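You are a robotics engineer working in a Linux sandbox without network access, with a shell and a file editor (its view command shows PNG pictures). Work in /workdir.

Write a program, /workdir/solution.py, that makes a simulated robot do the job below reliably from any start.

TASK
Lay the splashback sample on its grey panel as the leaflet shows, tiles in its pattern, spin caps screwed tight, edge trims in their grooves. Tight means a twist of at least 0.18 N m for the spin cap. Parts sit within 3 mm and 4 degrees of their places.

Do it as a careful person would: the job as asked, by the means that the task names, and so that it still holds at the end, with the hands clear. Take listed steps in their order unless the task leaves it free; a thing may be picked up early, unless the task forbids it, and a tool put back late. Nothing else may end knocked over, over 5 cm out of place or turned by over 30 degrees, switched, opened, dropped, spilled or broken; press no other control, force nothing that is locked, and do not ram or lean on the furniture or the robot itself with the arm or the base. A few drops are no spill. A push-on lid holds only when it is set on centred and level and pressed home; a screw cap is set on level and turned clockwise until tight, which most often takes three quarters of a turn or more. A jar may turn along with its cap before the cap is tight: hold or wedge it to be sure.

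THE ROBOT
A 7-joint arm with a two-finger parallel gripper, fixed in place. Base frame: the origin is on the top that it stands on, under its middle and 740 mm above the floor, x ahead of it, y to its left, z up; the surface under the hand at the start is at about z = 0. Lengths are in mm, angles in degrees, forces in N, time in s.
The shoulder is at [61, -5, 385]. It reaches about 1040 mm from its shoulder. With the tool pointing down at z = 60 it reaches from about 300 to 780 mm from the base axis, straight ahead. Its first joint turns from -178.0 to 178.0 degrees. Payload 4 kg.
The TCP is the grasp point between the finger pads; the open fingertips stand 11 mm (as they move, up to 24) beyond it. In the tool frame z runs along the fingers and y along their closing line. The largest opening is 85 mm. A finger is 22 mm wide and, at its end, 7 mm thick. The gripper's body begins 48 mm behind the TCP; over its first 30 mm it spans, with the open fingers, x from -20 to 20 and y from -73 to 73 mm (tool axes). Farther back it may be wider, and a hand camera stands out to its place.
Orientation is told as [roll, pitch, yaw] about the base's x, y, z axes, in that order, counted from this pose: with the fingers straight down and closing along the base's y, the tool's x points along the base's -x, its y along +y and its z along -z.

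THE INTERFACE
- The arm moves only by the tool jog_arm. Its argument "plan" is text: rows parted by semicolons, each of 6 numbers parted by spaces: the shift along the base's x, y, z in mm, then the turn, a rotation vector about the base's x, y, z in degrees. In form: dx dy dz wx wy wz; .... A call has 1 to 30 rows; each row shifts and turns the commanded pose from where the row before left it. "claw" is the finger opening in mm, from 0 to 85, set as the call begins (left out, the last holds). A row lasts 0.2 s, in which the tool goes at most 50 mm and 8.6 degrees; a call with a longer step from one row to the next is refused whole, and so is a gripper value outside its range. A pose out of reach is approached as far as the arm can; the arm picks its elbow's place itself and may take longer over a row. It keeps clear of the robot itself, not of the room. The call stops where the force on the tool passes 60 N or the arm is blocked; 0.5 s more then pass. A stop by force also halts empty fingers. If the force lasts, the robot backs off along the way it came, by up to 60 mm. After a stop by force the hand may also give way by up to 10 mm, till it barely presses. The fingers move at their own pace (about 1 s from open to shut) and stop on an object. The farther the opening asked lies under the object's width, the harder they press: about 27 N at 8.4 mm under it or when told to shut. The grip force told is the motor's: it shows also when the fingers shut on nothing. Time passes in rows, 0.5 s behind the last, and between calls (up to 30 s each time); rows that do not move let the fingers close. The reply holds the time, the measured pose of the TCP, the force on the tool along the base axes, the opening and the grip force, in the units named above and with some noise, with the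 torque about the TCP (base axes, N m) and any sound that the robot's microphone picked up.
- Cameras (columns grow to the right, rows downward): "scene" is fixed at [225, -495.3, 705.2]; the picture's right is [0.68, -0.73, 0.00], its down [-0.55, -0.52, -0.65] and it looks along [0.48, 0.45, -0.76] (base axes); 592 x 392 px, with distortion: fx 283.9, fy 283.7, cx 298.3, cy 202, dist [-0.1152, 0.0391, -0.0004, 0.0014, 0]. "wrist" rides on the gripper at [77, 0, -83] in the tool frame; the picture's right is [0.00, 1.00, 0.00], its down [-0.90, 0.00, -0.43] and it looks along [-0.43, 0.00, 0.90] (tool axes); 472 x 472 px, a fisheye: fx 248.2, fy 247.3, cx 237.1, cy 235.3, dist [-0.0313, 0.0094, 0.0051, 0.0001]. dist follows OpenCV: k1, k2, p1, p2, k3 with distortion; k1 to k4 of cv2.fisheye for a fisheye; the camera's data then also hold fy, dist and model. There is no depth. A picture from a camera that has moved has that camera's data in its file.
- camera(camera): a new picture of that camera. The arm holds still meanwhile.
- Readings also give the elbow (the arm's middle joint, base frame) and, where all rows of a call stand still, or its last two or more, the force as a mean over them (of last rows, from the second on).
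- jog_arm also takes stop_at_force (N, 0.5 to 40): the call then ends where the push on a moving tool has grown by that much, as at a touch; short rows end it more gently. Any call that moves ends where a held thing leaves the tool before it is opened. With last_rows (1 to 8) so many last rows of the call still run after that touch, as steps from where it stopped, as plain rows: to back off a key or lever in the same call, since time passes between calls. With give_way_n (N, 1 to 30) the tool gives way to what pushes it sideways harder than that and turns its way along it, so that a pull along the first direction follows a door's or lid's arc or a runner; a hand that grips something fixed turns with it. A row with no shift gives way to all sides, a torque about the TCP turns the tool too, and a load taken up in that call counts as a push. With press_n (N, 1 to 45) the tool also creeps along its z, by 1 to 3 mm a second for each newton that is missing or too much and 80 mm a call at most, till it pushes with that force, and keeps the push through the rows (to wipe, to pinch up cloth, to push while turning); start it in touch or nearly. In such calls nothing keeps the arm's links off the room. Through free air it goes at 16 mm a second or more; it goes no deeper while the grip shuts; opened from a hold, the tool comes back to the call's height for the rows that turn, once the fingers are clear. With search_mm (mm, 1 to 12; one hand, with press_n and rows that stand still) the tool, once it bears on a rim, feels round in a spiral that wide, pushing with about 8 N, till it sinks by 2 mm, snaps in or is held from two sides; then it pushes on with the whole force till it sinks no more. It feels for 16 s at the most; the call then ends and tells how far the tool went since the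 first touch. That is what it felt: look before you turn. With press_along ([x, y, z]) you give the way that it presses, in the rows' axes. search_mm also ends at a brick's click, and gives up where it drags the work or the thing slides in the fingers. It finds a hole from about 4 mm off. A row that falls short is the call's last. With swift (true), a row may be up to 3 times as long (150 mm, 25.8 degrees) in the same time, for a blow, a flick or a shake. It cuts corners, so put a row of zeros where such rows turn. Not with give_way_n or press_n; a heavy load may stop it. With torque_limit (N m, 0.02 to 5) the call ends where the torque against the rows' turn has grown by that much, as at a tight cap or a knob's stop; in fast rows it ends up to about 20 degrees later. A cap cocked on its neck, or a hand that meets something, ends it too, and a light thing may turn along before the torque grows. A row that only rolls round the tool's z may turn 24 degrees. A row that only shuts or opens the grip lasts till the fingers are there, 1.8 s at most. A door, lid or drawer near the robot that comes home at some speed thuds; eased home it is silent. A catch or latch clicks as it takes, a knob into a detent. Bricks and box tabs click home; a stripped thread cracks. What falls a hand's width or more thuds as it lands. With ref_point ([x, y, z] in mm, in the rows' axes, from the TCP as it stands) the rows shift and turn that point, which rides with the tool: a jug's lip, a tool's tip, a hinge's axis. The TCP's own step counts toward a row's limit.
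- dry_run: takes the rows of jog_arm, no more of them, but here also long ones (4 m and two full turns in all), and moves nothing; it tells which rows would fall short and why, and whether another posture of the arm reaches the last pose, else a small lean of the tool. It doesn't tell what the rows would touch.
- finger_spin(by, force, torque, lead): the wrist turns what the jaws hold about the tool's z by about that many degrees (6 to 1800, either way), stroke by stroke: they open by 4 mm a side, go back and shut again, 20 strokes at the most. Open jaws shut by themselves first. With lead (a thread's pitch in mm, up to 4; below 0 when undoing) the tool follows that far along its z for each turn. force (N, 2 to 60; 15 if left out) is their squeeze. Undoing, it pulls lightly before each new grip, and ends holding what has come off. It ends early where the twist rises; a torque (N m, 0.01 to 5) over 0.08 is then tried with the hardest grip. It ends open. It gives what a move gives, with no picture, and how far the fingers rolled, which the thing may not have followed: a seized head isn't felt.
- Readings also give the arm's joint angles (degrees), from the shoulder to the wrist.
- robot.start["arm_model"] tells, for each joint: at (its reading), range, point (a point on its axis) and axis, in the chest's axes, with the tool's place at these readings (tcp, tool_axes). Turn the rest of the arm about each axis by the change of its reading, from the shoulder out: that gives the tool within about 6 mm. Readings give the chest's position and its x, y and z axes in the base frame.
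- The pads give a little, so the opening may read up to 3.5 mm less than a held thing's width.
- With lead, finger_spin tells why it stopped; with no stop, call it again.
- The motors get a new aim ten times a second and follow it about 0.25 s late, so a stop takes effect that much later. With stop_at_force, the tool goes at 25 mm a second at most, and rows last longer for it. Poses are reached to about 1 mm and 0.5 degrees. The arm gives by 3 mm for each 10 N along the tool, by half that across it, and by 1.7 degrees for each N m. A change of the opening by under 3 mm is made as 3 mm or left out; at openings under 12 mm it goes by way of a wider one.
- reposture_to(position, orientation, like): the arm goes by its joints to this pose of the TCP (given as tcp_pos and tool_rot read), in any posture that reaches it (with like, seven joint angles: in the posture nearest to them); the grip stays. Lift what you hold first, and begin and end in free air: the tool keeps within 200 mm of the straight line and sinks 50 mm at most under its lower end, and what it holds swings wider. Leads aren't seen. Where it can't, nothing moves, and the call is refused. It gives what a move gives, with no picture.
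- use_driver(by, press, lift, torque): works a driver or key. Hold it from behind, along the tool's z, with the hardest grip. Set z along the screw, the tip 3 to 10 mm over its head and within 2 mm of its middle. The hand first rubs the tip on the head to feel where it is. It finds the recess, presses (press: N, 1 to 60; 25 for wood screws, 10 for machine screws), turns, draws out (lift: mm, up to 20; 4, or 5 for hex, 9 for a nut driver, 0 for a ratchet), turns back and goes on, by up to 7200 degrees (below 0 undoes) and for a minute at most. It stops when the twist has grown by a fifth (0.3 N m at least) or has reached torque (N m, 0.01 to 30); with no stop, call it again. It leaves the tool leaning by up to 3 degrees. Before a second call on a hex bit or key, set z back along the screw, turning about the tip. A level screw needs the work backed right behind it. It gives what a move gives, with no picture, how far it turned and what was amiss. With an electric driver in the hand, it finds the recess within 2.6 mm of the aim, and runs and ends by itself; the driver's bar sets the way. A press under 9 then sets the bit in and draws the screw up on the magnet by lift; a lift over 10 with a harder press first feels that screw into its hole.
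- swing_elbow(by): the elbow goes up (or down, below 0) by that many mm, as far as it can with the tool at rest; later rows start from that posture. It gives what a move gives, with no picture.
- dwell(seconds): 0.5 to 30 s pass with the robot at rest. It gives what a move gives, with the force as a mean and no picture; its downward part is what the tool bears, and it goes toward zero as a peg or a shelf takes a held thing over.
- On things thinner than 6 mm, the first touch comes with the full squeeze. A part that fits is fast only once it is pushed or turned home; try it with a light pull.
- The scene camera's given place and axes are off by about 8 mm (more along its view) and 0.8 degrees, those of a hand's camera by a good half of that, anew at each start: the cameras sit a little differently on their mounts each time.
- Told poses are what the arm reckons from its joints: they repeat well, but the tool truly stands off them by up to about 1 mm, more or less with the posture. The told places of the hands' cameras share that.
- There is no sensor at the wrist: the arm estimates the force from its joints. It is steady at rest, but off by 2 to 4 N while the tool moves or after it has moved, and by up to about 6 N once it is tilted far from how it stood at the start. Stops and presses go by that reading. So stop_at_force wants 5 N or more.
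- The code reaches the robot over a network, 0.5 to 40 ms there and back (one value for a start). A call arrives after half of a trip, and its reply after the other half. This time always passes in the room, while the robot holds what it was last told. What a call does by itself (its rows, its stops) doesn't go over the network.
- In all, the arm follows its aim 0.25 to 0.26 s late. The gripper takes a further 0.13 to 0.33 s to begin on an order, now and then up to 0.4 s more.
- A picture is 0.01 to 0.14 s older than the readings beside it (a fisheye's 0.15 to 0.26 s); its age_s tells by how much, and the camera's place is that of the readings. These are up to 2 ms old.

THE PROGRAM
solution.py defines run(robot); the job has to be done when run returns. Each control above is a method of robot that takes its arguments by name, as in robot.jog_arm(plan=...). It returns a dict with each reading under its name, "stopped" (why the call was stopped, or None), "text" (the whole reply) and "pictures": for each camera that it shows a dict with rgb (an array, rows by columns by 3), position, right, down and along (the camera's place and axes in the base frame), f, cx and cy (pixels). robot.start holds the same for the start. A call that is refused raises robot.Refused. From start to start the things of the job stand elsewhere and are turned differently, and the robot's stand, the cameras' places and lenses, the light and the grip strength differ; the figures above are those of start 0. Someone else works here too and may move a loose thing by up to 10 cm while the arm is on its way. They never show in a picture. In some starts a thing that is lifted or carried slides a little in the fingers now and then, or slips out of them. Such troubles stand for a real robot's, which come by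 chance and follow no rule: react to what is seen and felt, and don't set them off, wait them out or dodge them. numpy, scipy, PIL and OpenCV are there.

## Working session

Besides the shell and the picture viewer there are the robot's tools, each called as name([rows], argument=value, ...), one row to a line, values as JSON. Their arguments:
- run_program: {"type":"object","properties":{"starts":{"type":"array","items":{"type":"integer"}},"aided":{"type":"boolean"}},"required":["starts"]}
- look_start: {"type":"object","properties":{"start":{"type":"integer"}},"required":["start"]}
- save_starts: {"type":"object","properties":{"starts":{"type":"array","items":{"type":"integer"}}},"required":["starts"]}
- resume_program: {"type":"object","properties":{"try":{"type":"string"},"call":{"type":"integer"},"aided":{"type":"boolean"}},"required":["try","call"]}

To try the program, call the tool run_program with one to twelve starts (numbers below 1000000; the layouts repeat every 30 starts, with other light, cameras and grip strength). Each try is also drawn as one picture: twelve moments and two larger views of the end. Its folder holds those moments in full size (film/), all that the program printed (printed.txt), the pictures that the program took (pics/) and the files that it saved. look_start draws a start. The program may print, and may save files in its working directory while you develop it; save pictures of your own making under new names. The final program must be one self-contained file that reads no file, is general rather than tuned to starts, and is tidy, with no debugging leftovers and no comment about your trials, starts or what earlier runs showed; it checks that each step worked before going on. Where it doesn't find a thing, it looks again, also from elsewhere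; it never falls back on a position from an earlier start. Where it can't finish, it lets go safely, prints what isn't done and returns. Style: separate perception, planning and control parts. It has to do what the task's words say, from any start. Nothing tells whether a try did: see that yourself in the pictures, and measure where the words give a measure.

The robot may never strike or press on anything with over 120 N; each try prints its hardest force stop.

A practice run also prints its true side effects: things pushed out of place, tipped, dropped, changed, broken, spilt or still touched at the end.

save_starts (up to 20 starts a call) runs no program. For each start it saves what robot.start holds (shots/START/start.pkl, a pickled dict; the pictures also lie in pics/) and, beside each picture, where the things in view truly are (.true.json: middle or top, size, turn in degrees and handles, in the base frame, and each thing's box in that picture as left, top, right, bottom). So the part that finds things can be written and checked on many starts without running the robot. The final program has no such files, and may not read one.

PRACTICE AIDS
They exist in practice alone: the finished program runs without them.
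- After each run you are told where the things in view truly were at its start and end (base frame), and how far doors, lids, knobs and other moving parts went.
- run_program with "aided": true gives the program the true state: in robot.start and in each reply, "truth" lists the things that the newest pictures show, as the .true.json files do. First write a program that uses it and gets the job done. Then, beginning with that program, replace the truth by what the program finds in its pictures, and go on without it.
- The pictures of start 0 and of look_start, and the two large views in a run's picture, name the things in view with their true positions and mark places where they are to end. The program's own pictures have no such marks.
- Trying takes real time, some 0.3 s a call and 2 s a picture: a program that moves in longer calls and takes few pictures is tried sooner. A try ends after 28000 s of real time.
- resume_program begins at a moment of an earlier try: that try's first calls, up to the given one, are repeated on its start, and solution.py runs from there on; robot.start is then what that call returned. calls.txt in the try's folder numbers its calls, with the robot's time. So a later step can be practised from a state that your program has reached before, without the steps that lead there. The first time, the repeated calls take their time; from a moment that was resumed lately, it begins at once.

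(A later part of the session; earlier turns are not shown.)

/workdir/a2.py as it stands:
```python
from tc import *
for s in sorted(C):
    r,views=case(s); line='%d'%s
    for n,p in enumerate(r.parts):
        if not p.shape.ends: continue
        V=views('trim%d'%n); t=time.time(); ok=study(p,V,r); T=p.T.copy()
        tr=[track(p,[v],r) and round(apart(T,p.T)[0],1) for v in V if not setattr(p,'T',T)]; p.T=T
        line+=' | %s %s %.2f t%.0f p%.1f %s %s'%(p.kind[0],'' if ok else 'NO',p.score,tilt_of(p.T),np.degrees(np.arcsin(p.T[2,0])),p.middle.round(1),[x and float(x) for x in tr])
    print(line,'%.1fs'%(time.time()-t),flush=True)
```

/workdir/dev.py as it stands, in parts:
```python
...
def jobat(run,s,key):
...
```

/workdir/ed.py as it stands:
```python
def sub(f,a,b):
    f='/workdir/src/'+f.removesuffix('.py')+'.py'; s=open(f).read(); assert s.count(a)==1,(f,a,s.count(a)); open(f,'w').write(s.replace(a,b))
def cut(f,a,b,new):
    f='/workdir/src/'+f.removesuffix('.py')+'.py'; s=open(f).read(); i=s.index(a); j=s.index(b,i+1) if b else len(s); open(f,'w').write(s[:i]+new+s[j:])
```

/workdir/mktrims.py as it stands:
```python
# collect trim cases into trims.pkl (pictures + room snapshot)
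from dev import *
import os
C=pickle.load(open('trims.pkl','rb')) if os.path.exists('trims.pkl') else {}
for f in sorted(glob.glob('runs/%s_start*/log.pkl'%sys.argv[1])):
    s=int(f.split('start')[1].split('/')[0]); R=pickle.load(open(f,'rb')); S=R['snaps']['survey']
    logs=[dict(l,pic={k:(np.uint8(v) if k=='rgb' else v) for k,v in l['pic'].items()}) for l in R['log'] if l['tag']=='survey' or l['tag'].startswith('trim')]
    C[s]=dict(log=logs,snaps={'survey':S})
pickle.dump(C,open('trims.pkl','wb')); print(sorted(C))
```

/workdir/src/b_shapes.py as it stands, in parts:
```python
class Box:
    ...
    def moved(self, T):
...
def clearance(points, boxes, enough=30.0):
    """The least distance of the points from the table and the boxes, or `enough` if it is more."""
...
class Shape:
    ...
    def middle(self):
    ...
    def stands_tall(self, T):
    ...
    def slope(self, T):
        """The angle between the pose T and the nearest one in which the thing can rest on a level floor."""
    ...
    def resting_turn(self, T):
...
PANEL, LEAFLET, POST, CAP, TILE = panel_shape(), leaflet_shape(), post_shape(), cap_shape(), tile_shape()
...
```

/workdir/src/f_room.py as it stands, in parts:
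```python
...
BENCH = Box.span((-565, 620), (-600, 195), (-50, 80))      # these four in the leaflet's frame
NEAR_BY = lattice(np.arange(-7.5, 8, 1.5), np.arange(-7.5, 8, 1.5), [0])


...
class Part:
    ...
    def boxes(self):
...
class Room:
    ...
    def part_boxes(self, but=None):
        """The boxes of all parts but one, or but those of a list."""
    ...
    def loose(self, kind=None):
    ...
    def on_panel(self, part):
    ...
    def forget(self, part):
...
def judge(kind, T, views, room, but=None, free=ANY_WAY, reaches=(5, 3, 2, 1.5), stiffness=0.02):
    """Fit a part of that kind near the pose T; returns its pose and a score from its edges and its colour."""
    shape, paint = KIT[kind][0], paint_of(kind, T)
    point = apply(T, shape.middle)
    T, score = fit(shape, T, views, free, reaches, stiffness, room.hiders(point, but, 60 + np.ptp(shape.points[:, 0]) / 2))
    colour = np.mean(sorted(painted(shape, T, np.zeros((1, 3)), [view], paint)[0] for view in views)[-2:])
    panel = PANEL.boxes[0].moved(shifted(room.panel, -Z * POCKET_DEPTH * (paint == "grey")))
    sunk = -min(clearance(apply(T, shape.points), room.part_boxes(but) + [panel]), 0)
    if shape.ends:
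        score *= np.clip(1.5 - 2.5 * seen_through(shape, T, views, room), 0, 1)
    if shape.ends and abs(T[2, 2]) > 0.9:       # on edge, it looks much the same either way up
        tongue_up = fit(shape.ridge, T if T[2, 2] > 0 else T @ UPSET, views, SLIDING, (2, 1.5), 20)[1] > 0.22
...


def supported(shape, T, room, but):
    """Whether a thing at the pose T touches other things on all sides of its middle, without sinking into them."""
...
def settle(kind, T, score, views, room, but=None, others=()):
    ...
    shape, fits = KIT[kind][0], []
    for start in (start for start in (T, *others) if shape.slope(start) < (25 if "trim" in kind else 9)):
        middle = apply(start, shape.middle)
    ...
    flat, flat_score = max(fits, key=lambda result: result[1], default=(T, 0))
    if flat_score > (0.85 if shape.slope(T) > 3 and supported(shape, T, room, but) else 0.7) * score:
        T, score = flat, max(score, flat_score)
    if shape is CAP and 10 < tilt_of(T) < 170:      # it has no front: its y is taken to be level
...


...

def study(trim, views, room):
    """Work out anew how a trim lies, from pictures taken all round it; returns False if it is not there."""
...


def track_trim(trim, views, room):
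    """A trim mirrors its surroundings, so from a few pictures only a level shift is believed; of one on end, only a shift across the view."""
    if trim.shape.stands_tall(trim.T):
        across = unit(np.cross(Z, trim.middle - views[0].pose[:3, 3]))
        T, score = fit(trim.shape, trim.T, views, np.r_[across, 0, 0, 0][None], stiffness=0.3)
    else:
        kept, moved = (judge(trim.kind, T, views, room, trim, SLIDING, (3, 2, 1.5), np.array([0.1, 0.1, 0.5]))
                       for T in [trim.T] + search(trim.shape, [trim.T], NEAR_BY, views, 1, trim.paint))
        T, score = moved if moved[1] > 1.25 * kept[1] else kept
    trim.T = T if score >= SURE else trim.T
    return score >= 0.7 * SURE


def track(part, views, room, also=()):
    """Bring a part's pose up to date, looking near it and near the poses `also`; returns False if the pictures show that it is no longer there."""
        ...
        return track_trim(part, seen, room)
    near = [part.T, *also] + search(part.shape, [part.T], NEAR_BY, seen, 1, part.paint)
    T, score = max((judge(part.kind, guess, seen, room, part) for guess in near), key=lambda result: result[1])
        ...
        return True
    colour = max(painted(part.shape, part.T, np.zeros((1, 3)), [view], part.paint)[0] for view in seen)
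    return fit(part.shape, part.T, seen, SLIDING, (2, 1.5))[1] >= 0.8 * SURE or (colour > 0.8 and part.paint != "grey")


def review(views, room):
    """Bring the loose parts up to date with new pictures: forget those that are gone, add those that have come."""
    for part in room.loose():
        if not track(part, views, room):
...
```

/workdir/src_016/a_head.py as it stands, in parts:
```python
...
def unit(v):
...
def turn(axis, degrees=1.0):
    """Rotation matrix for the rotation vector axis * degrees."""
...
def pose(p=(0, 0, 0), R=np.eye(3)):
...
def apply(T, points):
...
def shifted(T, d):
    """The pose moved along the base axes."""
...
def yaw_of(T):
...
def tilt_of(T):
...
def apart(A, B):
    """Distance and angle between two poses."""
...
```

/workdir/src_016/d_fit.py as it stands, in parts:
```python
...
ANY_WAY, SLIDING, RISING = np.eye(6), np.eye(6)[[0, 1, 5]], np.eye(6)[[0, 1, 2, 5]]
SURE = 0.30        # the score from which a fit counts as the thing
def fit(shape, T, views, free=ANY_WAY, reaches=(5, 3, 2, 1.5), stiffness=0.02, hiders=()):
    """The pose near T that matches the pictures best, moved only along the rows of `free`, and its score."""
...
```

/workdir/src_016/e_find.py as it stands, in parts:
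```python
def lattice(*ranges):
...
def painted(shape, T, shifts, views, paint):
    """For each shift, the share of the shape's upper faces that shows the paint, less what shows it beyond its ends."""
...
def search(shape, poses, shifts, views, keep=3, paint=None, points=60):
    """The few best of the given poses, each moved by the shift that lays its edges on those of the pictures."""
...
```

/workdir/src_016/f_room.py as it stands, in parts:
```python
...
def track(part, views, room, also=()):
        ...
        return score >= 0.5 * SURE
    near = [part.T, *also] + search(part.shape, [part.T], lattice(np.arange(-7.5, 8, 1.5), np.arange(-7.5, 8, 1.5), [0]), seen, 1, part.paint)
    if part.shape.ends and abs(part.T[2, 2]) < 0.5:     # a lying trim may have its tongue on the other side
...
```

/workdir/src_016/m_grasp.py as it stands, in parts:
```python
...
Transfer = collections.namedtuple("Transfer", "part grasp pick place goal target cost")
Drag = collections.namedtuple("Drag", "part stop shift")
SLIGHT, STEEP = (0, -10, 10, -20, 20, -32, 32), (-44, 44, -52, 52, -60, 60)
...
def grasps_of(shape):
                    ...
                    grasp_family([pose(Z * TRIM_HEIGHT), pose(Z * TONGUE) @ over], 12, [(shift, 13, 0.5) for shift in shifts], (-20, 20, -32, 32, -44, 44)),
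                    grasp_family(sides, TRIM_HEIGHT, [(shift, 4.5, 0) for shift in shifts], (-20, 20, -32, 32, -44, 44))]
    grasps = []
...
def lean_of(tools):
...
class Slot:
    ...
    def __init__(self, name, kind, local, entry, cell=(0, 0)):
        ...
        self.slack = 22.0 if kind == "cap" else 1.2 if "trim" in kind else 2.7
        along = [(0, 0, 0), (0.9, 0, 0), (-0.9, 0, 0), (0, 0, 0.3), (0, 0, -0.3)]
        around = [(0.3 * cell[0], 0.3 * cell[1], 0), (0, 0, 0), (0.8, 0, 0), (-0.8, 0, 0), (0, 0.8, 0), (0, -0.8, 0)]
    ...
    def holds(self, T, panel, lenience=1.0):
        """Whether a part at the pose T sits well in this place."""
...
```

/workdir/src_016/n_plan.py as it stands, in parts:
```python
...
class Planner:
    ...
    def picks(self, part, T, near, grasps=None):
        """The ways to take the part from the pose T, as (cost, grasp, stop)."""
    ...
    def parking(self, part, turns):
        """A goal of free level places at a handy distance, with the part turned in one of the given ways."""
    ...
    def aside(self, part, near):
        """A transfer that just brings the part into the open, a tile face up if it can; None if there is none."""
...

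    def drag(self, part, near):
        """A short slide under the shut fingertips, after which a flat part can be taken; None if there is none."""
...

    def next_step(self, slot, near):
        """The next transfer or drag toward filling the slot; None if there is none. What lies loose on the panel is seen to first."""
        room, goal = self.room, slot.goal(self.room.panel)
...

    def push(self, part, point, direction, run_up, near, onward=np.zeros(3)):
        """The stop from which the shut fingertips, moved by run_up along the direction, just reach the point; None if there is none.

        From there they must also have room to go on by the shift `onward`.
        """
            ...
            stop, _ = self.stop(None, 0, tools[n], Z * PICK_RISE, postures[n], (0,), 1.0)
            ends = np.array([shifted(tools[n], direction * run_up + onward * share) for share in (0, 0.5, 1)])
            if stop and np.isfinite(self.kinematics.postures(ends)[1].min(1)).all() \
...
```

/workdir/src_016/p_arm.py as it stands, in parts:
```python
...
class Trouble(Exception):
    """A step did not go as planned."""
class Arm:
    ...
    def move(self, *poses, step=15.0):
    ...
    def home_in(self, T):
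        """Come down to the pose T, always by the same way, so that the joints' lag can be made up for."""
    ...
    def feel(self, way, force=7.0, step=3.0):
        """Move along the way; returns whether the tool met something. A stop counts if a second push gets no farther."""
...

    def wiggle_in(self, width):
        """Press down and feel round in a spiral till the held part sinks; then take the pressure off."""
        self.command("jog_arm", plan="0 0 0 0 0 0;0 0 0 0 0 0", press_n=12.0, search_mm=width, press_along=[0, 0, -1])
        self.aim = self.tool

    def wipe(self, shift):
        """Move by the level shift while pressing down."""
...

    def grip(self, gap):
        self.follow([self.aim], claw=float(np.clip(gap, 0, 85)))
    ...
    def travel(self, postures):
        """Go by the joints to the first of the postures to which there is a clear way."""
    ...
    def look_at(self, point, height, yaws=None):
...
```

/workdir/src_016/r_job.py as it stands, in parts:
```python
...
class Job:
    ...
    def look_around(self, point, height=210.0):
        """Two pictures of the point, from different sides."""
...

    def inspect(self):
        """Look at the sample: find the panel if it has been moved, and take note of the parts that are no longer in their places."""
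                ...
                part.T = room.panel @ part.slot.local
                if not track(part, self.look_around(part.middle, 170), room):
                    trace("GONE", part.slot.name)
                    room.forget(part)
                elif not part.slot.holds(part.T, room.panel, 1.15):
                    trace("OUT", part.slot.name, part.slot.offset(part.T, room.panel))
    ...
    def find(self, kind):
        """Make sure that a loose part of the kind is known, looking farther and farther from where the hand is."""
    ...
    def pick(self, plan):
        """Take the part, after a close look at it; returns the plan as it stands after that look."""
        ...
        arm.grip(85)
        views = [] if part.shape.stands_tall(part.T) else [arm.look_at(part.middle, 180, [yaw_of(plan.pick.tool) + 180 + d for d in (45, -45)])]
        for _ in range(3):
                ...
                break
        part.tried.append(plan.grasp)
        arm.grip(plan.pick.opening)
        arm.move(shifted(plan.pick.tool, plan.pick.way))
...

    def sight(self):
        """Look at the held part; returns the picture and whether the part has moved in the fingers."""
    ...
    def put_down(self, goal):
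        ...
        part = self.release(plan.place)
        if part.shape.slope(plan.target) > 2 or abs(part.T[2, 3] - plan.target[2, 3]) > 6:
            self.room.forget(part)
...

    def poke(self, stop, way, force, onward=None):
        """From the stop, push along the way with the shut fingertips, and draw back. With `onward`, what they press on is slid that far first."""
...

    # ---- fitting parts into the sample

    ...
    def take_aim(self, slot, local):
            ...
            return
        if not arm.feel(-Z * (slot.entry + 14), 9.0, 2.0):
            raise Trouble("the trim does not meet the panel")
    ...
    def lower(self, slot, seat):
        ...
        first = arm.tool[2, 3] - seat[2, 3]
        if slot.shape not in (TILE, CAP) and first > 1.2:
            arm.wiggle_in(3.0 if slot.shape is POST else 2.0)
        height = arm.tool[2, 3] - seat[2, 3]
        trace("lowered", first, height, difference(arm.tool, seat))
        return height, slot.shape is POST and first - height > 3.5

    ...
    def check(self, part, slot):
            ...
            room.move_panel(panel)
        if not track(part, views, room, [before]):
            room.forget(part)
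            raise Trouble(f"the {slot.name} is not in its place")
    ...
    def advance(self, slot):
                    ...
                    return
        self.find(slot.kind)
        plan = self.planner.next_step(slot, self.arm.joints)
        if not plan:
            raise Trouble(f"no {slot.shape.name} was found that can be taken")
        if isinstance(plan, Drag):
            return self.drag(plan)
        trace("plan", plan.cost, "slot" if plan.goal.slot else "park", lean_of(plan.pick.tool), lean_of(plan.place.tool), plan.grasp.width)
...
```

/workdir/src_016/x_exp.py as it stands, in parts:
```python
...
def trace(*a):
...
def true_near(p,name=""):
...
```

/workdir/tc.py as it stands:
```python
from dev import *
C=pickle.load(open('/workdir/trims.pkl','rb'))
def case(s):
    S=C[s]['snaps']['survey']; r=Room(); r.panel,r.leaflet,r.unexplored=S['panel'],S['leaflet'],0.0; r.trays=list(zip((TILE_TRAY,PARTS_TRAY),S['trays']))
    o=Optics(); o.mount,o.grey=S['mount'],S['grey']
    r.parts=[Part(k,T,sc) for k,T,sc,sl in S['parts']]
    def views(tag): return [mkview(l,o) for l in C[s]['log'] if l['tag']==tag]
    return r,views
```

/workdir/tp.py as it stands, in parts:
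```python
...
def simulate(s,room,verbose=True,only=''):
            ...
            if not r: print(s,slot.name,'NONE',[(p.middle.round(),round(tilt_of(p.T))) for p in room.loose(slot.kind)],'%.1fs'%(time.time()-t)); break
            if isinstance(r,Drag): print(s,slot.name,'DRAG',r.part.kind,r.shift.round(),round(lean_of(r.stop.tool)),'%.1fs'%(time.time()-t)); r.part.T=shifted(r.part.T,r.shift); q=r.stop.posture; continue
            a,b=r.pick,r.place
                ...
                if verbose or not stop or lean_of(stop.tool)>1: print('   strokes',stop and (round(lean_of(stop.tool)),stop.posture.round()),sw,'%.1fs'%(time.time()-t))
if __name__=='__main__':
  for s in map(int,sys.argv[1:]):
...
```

```bash
cd /workdir; cat > a1.py <<'E'
from ed import *
cut('f_room','def track_trim(','def track(part','''def track_trim(trim, views, room):
    """A trim mirrors its surroundings, so from a few pictures only a level shift is believed; of one on end, only a shift across the view."""
    if trim.shape.stands_tall(trim.T):
        across = unit(np.cross(Z, trim.middle - views[0].pose[:3, 3]))
        T, score = fit(trim.shape, trim.T, views, np.r_[across, 0, 0, 0][None], stiffness=0.3)
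    else:
        T, score = judge(trim.kind, trim.T, views, room, trim, SLIDING, stiffness=np.array([0.1, 0.1, 0.5]))
    trim.T = T if score >= SURE and apart(T, trim.T)[0] < 5 else trim.T
    return score >= 0.8 * SURE or shows_paint(trim, views, room)


''')
sub('f_room','''def study(trim''','''def shows_paint(part, views, room):
    """Whether one of the pictures shows the part's colour all over its place, where that colour cannot be the panel's."""
    return not (part.paint == "grey" and (room.on_panel(part) or part.shape.stands_tall(part.T))) \\
        and max(painted(part.shape, part.T, np.zeros((1, 3)), [view], part.paint)[0] for view in views) > 0.8


def study(trim''')
cut('f_room','    colour = max(painted(part.shape, part.T, np.zeros((1, 3)), [view], part.paint)[0] for view in seen)','\n\ndef review','''    return fit(part.shape, part.T, seen, SLIDING, (2, 1.5))[1] >= 0.8 * SURE or shows_paint(part, seen, room)
''')
sub('f_room','''    near = [part.T, *also] + search(part.shape, [part.T], NEAR_BY, seen, 1, part.paint)''','''    near = [part.T, *also] + search(part.shape, [part.T], lattice(np.arange(-7.5, 8, 1.5), np.arange(-7.5, 8, 1.5), [0]), seen, 1, part.paint)''')
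sub('f_room','''NEAR_BY = lattice(np.arange(-7.5, 8, 1.5), np.arange(-7.5, 8, 1.5), [0])
''','')
sub('f_room','''clearance(apply(T, shape.points), room.part_boxes(but) + [panel])''','''clearance(apply(T, np.r_[shape.points, [shape.middle]]), room.part_boxes(but) + [panel])''')
sub('f_room','''    if flat_score > (0.85 if shape.slope(T) > 3 and supported(shape, T, room, but) else 0.7) * score:
''','''    leans = shape.slope(T) > 9 or abs(T[2, 0]) > 0.02 if shape.ends else shape.slope(T) > 3
    if flat_score > (0.85 if leans and supported(shape, T, room, but) else 0.7) * score:
''')
sub('f_room','''(25 if "trim" in kind else 9)''','''(25 if shape.ends else 9)''')

# planning
sub('m_grasp','''Drag = collections.namedtuple("Drag", "part stop shift")''','''Shove = collections.namedtuple("Shove", "part stop way")''')
sub('m_grasp','''[(shift, 4.5, 0) for shift in shifts], (-20, 20, -32, 32, -44, 44))''','''[(shift, 4.5, 0) for shift in shifts], (0, -20, 20, -32, 32, -44, 44))''')
sub('m_grasp','''along = [(0, 0, 0), (0.9, 0, 0), (-0.9, 0, 0), (0, 0, 0.3), (0, 0, -0.3)]''','''along = [(0, 0, 0), (0, 0.7, 0), (0, -0.7, 0), (0.9, 0, 0), (-0.9, 0, 0), (0, 0, 0.3), (0, 0, -0.3)]''')
cut('n_plan','    def drag(self','    def next_step','''    def shove(self, part, near, least):
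        """A push from the side with the shut fingertips, after which there are so many ways to take the part; None if there is none."""
        points, obstacles = apply(part.T, part.shape.points), self.room.obstacles(part)
        room = min(clearance(points + Z * 2.5, obstacles), 1) - 0.7
        directions = [turn(Z, yaw_of(part.T) + heading) @ X for heading in range(0, 360, 30 if part.shape in (POST, CAP) else 90)]
        directions.sort(key=lambda direction: abs(np.hypot(*(part.middle + direction * 40)[:2]) - 480))
        for distance, direction in itertools.product((20, 40, 70, 110) if least else (35,), directions):
            if any(clearance(points + Z * 2.5 + direction * step, obstacles) < room for step in range(4, distance + 1, 4)) \\
                    or least and len(self.picks(part, shifted(part.T, direction * distance), near)) < least:
                continue
            in_line = points[np.abs((points - part.middle) @ np.cross(Z, direction)) < 9]
            for height in np.arange(in_line[:, 2].min() + 2.5, in_line[:, 2].max() - 1, 2):
                back = np.min((in_line[in_line[:, 2] > height] - part.middle) @ direction)
                stop = self.push(part, np.r_[(part.middle + direction * back)[:2], height], direction, 5, near, distance)
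                if stop:
                    return Shove(part, stop, direction * (5 + distance))
        return None

    def freeing(self, parts, near):
        """A step that makes room round one of the parts: it or a neighbour is carried off, or else shoved; None if there is none."""
        points = np.concatenate([apply(part.T, part.shape.points) for part in parts])
        gaps = {other: clearance(points + Z * 100, [box.moved(pose(Z * 100)) for box in other.boxes()]) for other in self.room.loose()}
        close = sorted((other for other in gaps if other not in parts and gaps[other] < 16), key=gaps.get)
        steps = itertools.chain((self.aside(part, near) for part in parts + close),
                                (self.shove(part, near, least) for least in (9, 0) for part in parts + close))
        return next(filter(None, steps), None)

''')
sub('n_plan','The next transfer or drag toward','The next transfer or shove toward')
sub('n_plan','near, onward=np.zeros(3)):','near, onward=0):')
sub('n_plan','From there they must also have room to go on by the shift `onward`.','From there they must also have room to go on by the distance `onward`.')
sub('n_plan','direction * run_up + onward * share) for share in (0, 0.5, 1)])','direction * step) for step in np.linspace(run_up, run_up + onward, onward // 15 + 1 + bool(onward))])')

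# control
cut('p_arm','    def wipe(self','    def grip(','')
sub('p_arm','''    def wiggle_in(self, width):''','''    def wiggle_in(self):''')
sub('p_arm','search_mm=width','search_mm=3.0')
sub('r_job','''        if slot.shape not in (TILE, CAP) and first > 1.2:
            arm.wiggle_in(3.0 if slot.shape is POST else 2.0)''','''        if slot.shape is POST and first > 1.2:
            arm.wiggle_in()''')
sub('r_job','''slot.shape is POST and first - height > 3.5''','''first - height > 3.5''')
sub('r_job','''arm.feel(-Z * (slot.entry + 14), 9.0, 2.0)''','''arm.feel(-Z * (slot.entry + 20), 9.0, 2.0)''')
sub('r_job','''    def inspect(self):''','''    def examine(self, part):
        """Look closely at a part, a trim from its sides and ends; returns whether it is there. If not, it is forgotten."""
        part.studied = True
        if part.shape.ends:
            end, point = part.shape.points[:, 0].max() + 40, part.middle + Z * 5
            stations = [(yaw_of(part.T) + turned, distance) for turned, distance in ((0, end), (90, 55), (180, end), (270, 55))]
            there = study(part, [self.arm.look_at(point - turn(Z, yaw) @ X * distance, 155, [yaw]) for yaw, distance in stations], self.room)
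        else:
            there = track(part, self.look_around(part.middle, 170), self.room)
        trace("examined", part.kind, there, part.score, part.middle, tilt_of(part.T), true_near(part.middle, part.kind.split()[-1]))
        if not there:
            self.room.forget(part)
        return there

    def inspect(self):''')
sub('r_job','''                if not track(part, self.look_around(part.middle, 170), room):
                    trace("GONE", part.slot.name)
                    room.forget(part)
                elif not part.slot.holds(part.T, room.panel, 1.15):''','''                if self.examine(part) and not part.slot.holds(part.T, room.panel, 1.15):''')
sub('r_job','''views = [] if part.shape.stands_tall(part.T) else [''','''views = [] if part.shape.ends else [''')
cut('r_job','''        part.tried.append(plan.grasp)
        arm.grip(plan.pick.opening)''','    def sight(self)','''        part.tried, part.studied = part.tried + [plan.grasp], False
        arm.grip(plan.pick.opening)
        arm.move(shifted(plan.pick.tool, plan.pick.way))
        arm.feel(-plan.pick.way, 9.0, 5.0)
        if apart(arm.tool, plan.pick.tool)[0] > 3.5:
            raise Trouble(f"the fingers met something on their way to the {part.shape.name}")
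        arm.grip(0)
        if arm.gap < 2 or arm.gap > plan.grasp.width + 2.5:
            if arm.gap < 2 and part.paint == "grey" and room.on_panel(part):
                room.phantoms.append(part)
            if part in room.phantoms or part.shape.stands_tall(part.T):
                room.forget(part)
            raise Trouble(f"the fingers did not shut on the {part.shape.name}")
        if arm.gap < plan.grasp.width - 2.5:        # held by some edge: that will do to bring it into the open
            plan = plan._replace(grasp=plan.grasp._replace(width=arm.gap, exact=False), goal=planner.parking(part, [part.shape.resting_turn(part.T)]))
            if arm.feel(Z * 6, 6.0, 2.0):
                raise Trouble(f"the fingers hold something other than the {part.shape.name}")
        room.parts.remove(part)
        arm.part, arm.grasp, self.taken_from, part.tried = part, plan.grasp, part.T, []
        arm.move(shifted(arm.aim, Z * 12), shifted(arm.aim, plan.pick.way + Z * 5), step=8.0)
        return plan

''')
sub('r_job','''        if part.shape.slope(plan.target) > 2 or abs(part.T[2, 3] - plan.target[2, 3]) > 6:''','''        if part.shape.slope(plan.target) > 2 or abs(part.T[2, 3] - plan.target[2, 3]) > 6 or arm.grasp.width % 0.1 > 1e-6 and False:''')
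sub('r_job',''' or arm.grasp.width % 0.1 > 1e-6 and False:''',''':''')
cut('r_job','    def poke(self','    # ---- fitting parts','''    def poke(self, stop, way, force):
        """From the stop, push along the way with the shut fingertips, and draw back."""
        arm = self.arm
        arm.grip(0)
        arm.travel([stop.posture])
        arm.move(shifted(stop.tool, Z * 20))
        arm.home_in(stop.tool)
        arm.feel(way, force, 1.5)
        arm.move(stop.tool, shifted(stop.tool, stop.way), step=8.0)
        arm.grip(85)

    def shove(self, plan):
        """Push a part to where it can be taken."""
        part, before = plan.part, plan.part.T
        if not self.examine(part) or np.linalg.norm(part.middle - apply(before, part.shape.middle)) > 2.5:
            return
        self.poke(plan.stop, plan.way, 10.0)
        self.room.forget(part)
        review(self.look_around(part.middle + plan.way), self.room)
        trace("shoved", part.kind, plan.way, [(p.middle.round(1), true_near(p.middle)) for p in self.room.loose(part.kind)])

''')
sub('r_job','''        if isinstance(plan, Drag):
            return self.drag(plan)''','''        if isinstance(plan, Shove):
            return self.shove(plan)''')
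sub('r_job','''        self.find(slot.kind)
        plan = self.planner''','''        self.find(slot.kind)
        for part in room.loose():
            if part.shape.ends and not part.studied and not part.shape.stands_tall(part.T) and (part.kind == slot.kind or room.on_panel(part)):
                return self.examine(part)
        plan = self.planner''')
sub('r_job','''        if not track(part, views, room, [before]):
            room.forget(part)''','''        if not (self.examine(part) if part.shape.ends else track(part, views, room, [before])):
            room.forget(part)''')
E
python3 a1.py && python3 a2.py | grep "^14[45]\|^125\|^147"; sed -i "s/isinstance(r,Drag)/isinstance(r,Shove)/; s/'DRAG',r.part.kind,r.shift.round()/'SHOVE',r.part.kind,r.way.round(),r.stop.tool[:3,3].round()/; s/shifted(r.part.T,r.shift)/shifted(r.part.T,r.way-5*unit(r.way))/" tp.py
```

```text
125 | s  0.57 t0 p-0.0 [ 538.6 -149.3   12.5] [0.4, np.False_, 0.4, 1.3] | l  0.50 t0 p-0.0 [ 364.  -268.2   22.5] [np.False_, np.float64(0.0), 1.5, 1.7] | s  0.52 t0 p-0.0 [ 411.5 -175.    22.5] [0.7, 0.8, 0.8, 1.2] 1.2s
144 | l  0.54 t0 p-0.0 [ 753.4 -222.1   22.5] [np.False_, 0.4, 0.9, 0.5] | s  0.57 t0 p-0.0 [ 734.  -119.6   22.5] [0.6, 0.3, 0.7, 0.7] | s  0.53 t90 p0.0 [ 741.3 -139.    15. ] [0.2, 0.6, 0.4, 0.5] 1.2s
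145 | l  0.59 t90 p0.0 [ 351.4 -306.8    6. ] [1.5, 0.6, 1.4, 1.2] | s  0.59 t90 p-0.0 [ 210.  -177.4   15. ] [0.6, 0.4, 0.9, 1.3] | s  0.57 t0 p0.0 [ 374.6 -171.1   22.5] [0.8, 1.0, 1.4, 0.4] 1.3s
147 | s  0.55 t0 p-0.0 [649.6 -25.5  22.5] [0.6, 0.6, 0.9, 0.7] | s  0.60 t0 p-0.0 [ 610.5 -128.2   22.5] [0.6, 0.5, 0.9, 0.6] | l  0.56 t90 p-0.0 [ 655.5 -208.1    6. ] [0.6, 0.5, 2.1, 0.5] 1.3s
```

```bash
cd /workdir; cat > a1.py <<'E'
from ed import *
cut('f_room','def shows_paint(','def study(','''def paint_share(part, views, room):
    """The largest share of the part's place that shows its colour in a picture; 0 where that colour may be something else's."""
    if part.paint == "grey" and (room.on_panel(part) or part.shape.stands_tall(part.T)):
        return 0.0
    return max(painted(part.shape, part.T, np.zeros((1, 3)), [view], part.paint)[0] for view in views)


''')
sub('f_room','''    return score >= 0.8 * SURE or shows_paint(trim, views, room)''','''    trim.studied &= score >= 0.8 * SURE
    return score >= 0.8 * SURE or paint_share(trim, views, room) > 0.5''')
sub('f_room','''shows_paint(part, seen, room)''','''paint_share(part, seen, room) > 0.8''')
E
python3 a1.py; cat > tp2.py <<'E'
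from tc import *
src=open('tp.py').read(); exec(src[src.index('PAT='):src.index("if __name__")])
for s in (map(int,sys.argv[2:]) if sys.argv[2:] else sorted(C)):
    r,views=case(s)
    for n,p in enumerate(r.parts):
        if p.shape.ends: study(p,views('trim%d'%n),r)
    simulate(s,r,False,sys.argv[1]); sys.stdout.flush()
E
(timeout 560 python3 tp2.py trim 120 121 125 129 132 140 > o1.txt 2>&1 &  timeout 560 python3 tp2.py trim 141 144 145 146 147 148 > o2.txt 2>&1; wait); cat o1.txt o2.txt | cut -c1-150
```

```text
121 long trim SHOVE long trim [  2. -25.   0.] [ 458. -345.   36.] 21 1.9s
121 long trim PARK long trim [430. 400. 159.] c 26.0 w 25.0 tilt 90>90 lean 20 70 47 41 1.5s
121 right trim PARK short trim [ 301. -174.   87.] c 25.6 w 25.0 tilt 90>90 lean 44 46 47 41 1.4s
129 long trim SHOVE long trim [-22. -33.   0.] [911. -58.  30.] 33 0.6s
129 long trim SHOVE long trim [-22. -33.   0.] [886. -80.  27.] 30 0.7s
129 long trim SHOVE long trim [-22. -33.   0.] [ 867. -116.   30.] 21 0.7s
129 long trim SHOVE long trim [-21.  14.   0.] [ 781. -294.   28.] 15 0.5s
129 long trim PARK long trim [ 425. -265.  150.] c 24.8 w 12 tilt 180>90 lean 32 58 34 28 1.5s
132 right trim PARK short trim [ 399. -205.   87.] c 27.2 w 25.0 tilt 90>90 lean 32 58 32 41 1.4s
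140 long trim PARK long trim [320. 479. 159.] c 26.3 w 25.0 tilt 90>90 lean 32 58 37 41 1.6s
140 right trim PARK short trim [414. 467.  87.] c 27.4 w 25.0 tilt 90>90 lean 20 70 47 41 1.3s
141 right trim SHOVE short trim [-2. 25.  0.] [ 437. -268.   42.] 47 1.6s
141 right trim PARK short trim [321. 478.  87.] c 26.6 w 25.0 tilt 90>90 lean 32 58 37 41 1.5s
144 right trim SHOVE short trim [58. 48.  0.] [ 669. -199.   36.] 0 3.0s
144 right trim PARK short trim [ 615. -181.   87.] c 25.6 w 25.0 tilt 90>90 lean 32 58 47 41 1.4s
145 long trim PARK long trim [311. 478. 159.] c 26.3 w 25.0 tilt 90>90 lean 32 58 37 41 1.7s
145 right trim PARK short trim [ 61. 505.  78.] c 26.9 w 25.0 tilt 90>90 lean 44 46 37 41 1.4s
146 long trim PARK long trim [ 606. -198.  159.] c 25.6 w 25.0 tilt 90>90 lean 20 70 32 41 2.0s
147 long trim PARK long trim [ 487. -316.  150.] c 25.3 w 25.0 tilt 90>90 lean 44 46 32 41 1.7s
```

```bash
cd /workdir; (timeout 570 python3 tp2.py post 120 121 125 129 132 140 > o1.txt 2>&1 &  timeout 570 python3 tp2.py post 141 144 145 146 147 148 > o2.txt 2>&1; wait); cat o1.txt o2.txt | cut -c1-130; cat > a1.py <<'E'
from dev import *
for s,kind in ((24,'short trim'),(8,'post'),(9,'post')):
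    job=jobat('016',s,None); room=job.room; pl=job.planner
    q=np.array(job.log[-1]['state']['joint angles']); slot=[x for x in job.slots if x.kind==kind][-1]
    for k in range(5):
        t=time.time(); r=pl.next_step(slot,q)
        if not isinstance(r,Shove): print(s,r and (r.cost,r.grasp.width)); break
        print(s,'shove',r.part.middle,r.way,lean_of(r.stop.tool),'%.1fs'%(time.time()-t)); r.part.T=shifted(r.part.T,r.way-5*unit(r.way))
    del job
E
python3 a1.py; cat e5.py
```

```text
129 near right post PARK post [ 429. -217.    0.] c 8.7 w 14 tilt 16>0 lean 31 46 36 30 1.8s
132 far left post PARK post [115. 472.   0.] c 8.6 w 14 tilt 63>0 lean 33 30 36 30 1.6s
140 near right post PARK post [ 478. -129.   23.] c 9.8 w 26 tilt 99>99 lean 35 35 48 42 1.2s
140 near right post PARK post [ 473. -108.    9.] c 10.1 w 14 tilt 99>0 lean 53 46 36 30 1.4s
141 near left post PARK post [115. 486.  14.] c 10.1 w 26 tilt 99>99 lean 11 11 48 42 2.3s
141 near left post PARK post [127. 468.   0.] c 9.3 w 14 tilt 99>0 lean 53 46 36 30 2.7s
141 near right post PARK post [115. 485.  14.] c 7.2 w 26 tilt 99>99 lean 1 1 48 42 2.8s
141 near right post PARK post [127. 468.   0.] c 10.5 w 14 tilt 99>0 lean 53 46 36 30 1.3s
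145 near right post PARK post [ 70. 346.  14.] c 8.1 w 14 tilt 99>99 lean 1 1 36 30 1.1s
145 near right post PARK post [ 68. 619.   0.] c 13.7 w 14 tilt 99>0 lean 53 46 36 30 1.2s
146 near right post PARK post [ 408. -237.    0.] c 9.3 w 26 tilt 99>0 lean 53 46 48 42 2.6s
148 near left post PARK post [ 433. -186.   23.] c 4.3 w 14 tilt 99>99 lean 1 1 36 30 3.1s
148 near left post PARK post [ 425. -205.    9.] c 9.9 w 14 tilt 99>0 lean 29 70 36 30 2.5s
148 near right post PARK post [ 390. -225.   23.] c 8.0 w 14 tilt 99>99 lean 1 1 36 30 2.7s
148 near right post PARK post [ 425. -205.    9.] c 10.3 w 14 tilt 99>0 lean 53 46 36 30 1.3s
24 shove [ 752.21 -163.22   15.  ] [51.26 54.74  0.  ] 46.92048285812908 3.0s
24 (np.float64(25.10494642213241), 25.0)
8 shove [ 118.17 -156.17   10.39] [  7.27 -23.92   0.  ] 30.000000000000004 7.8s
8 (np.float64(13.997719779960121), 26)
9 shove [734.09  61.42  25.85] [27.9  28.66  0.  ] 41.40962210927085 51.0s
9 shove [758.51  86.5   25.85] [27.9  28.66  0.  ] 41.40962210927085 40.5s
9 None
def run(robot): main(robot)
```

```bash
cd /workdir && wc -l src/*.py && cat mk.sh e5.py
```

```text
    90 src/a_head.py
   278 src/b_shapes.py
   107 src/c_cam.py
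    87 src/d_fit.py
   136 src/e_find.py
   408 src/f_room.py
    69 src/k_kin.py
    93 src/l_route.py
   171 src/m_grasp.py
   238 src/n_plan.py
   124 src/p_arm.py
   471 src/r_job.py
    64 src/x_exp.py
     9 src/z_run.py
  2345 total
#!/bin/bash
cd /workdir; cat src/[a-w]_*.py src/x_exp.py $1 > solution.py; python3 -c "import ast;ast.parse(open('solution.py').read())"
def run(robot): main(robot)
```

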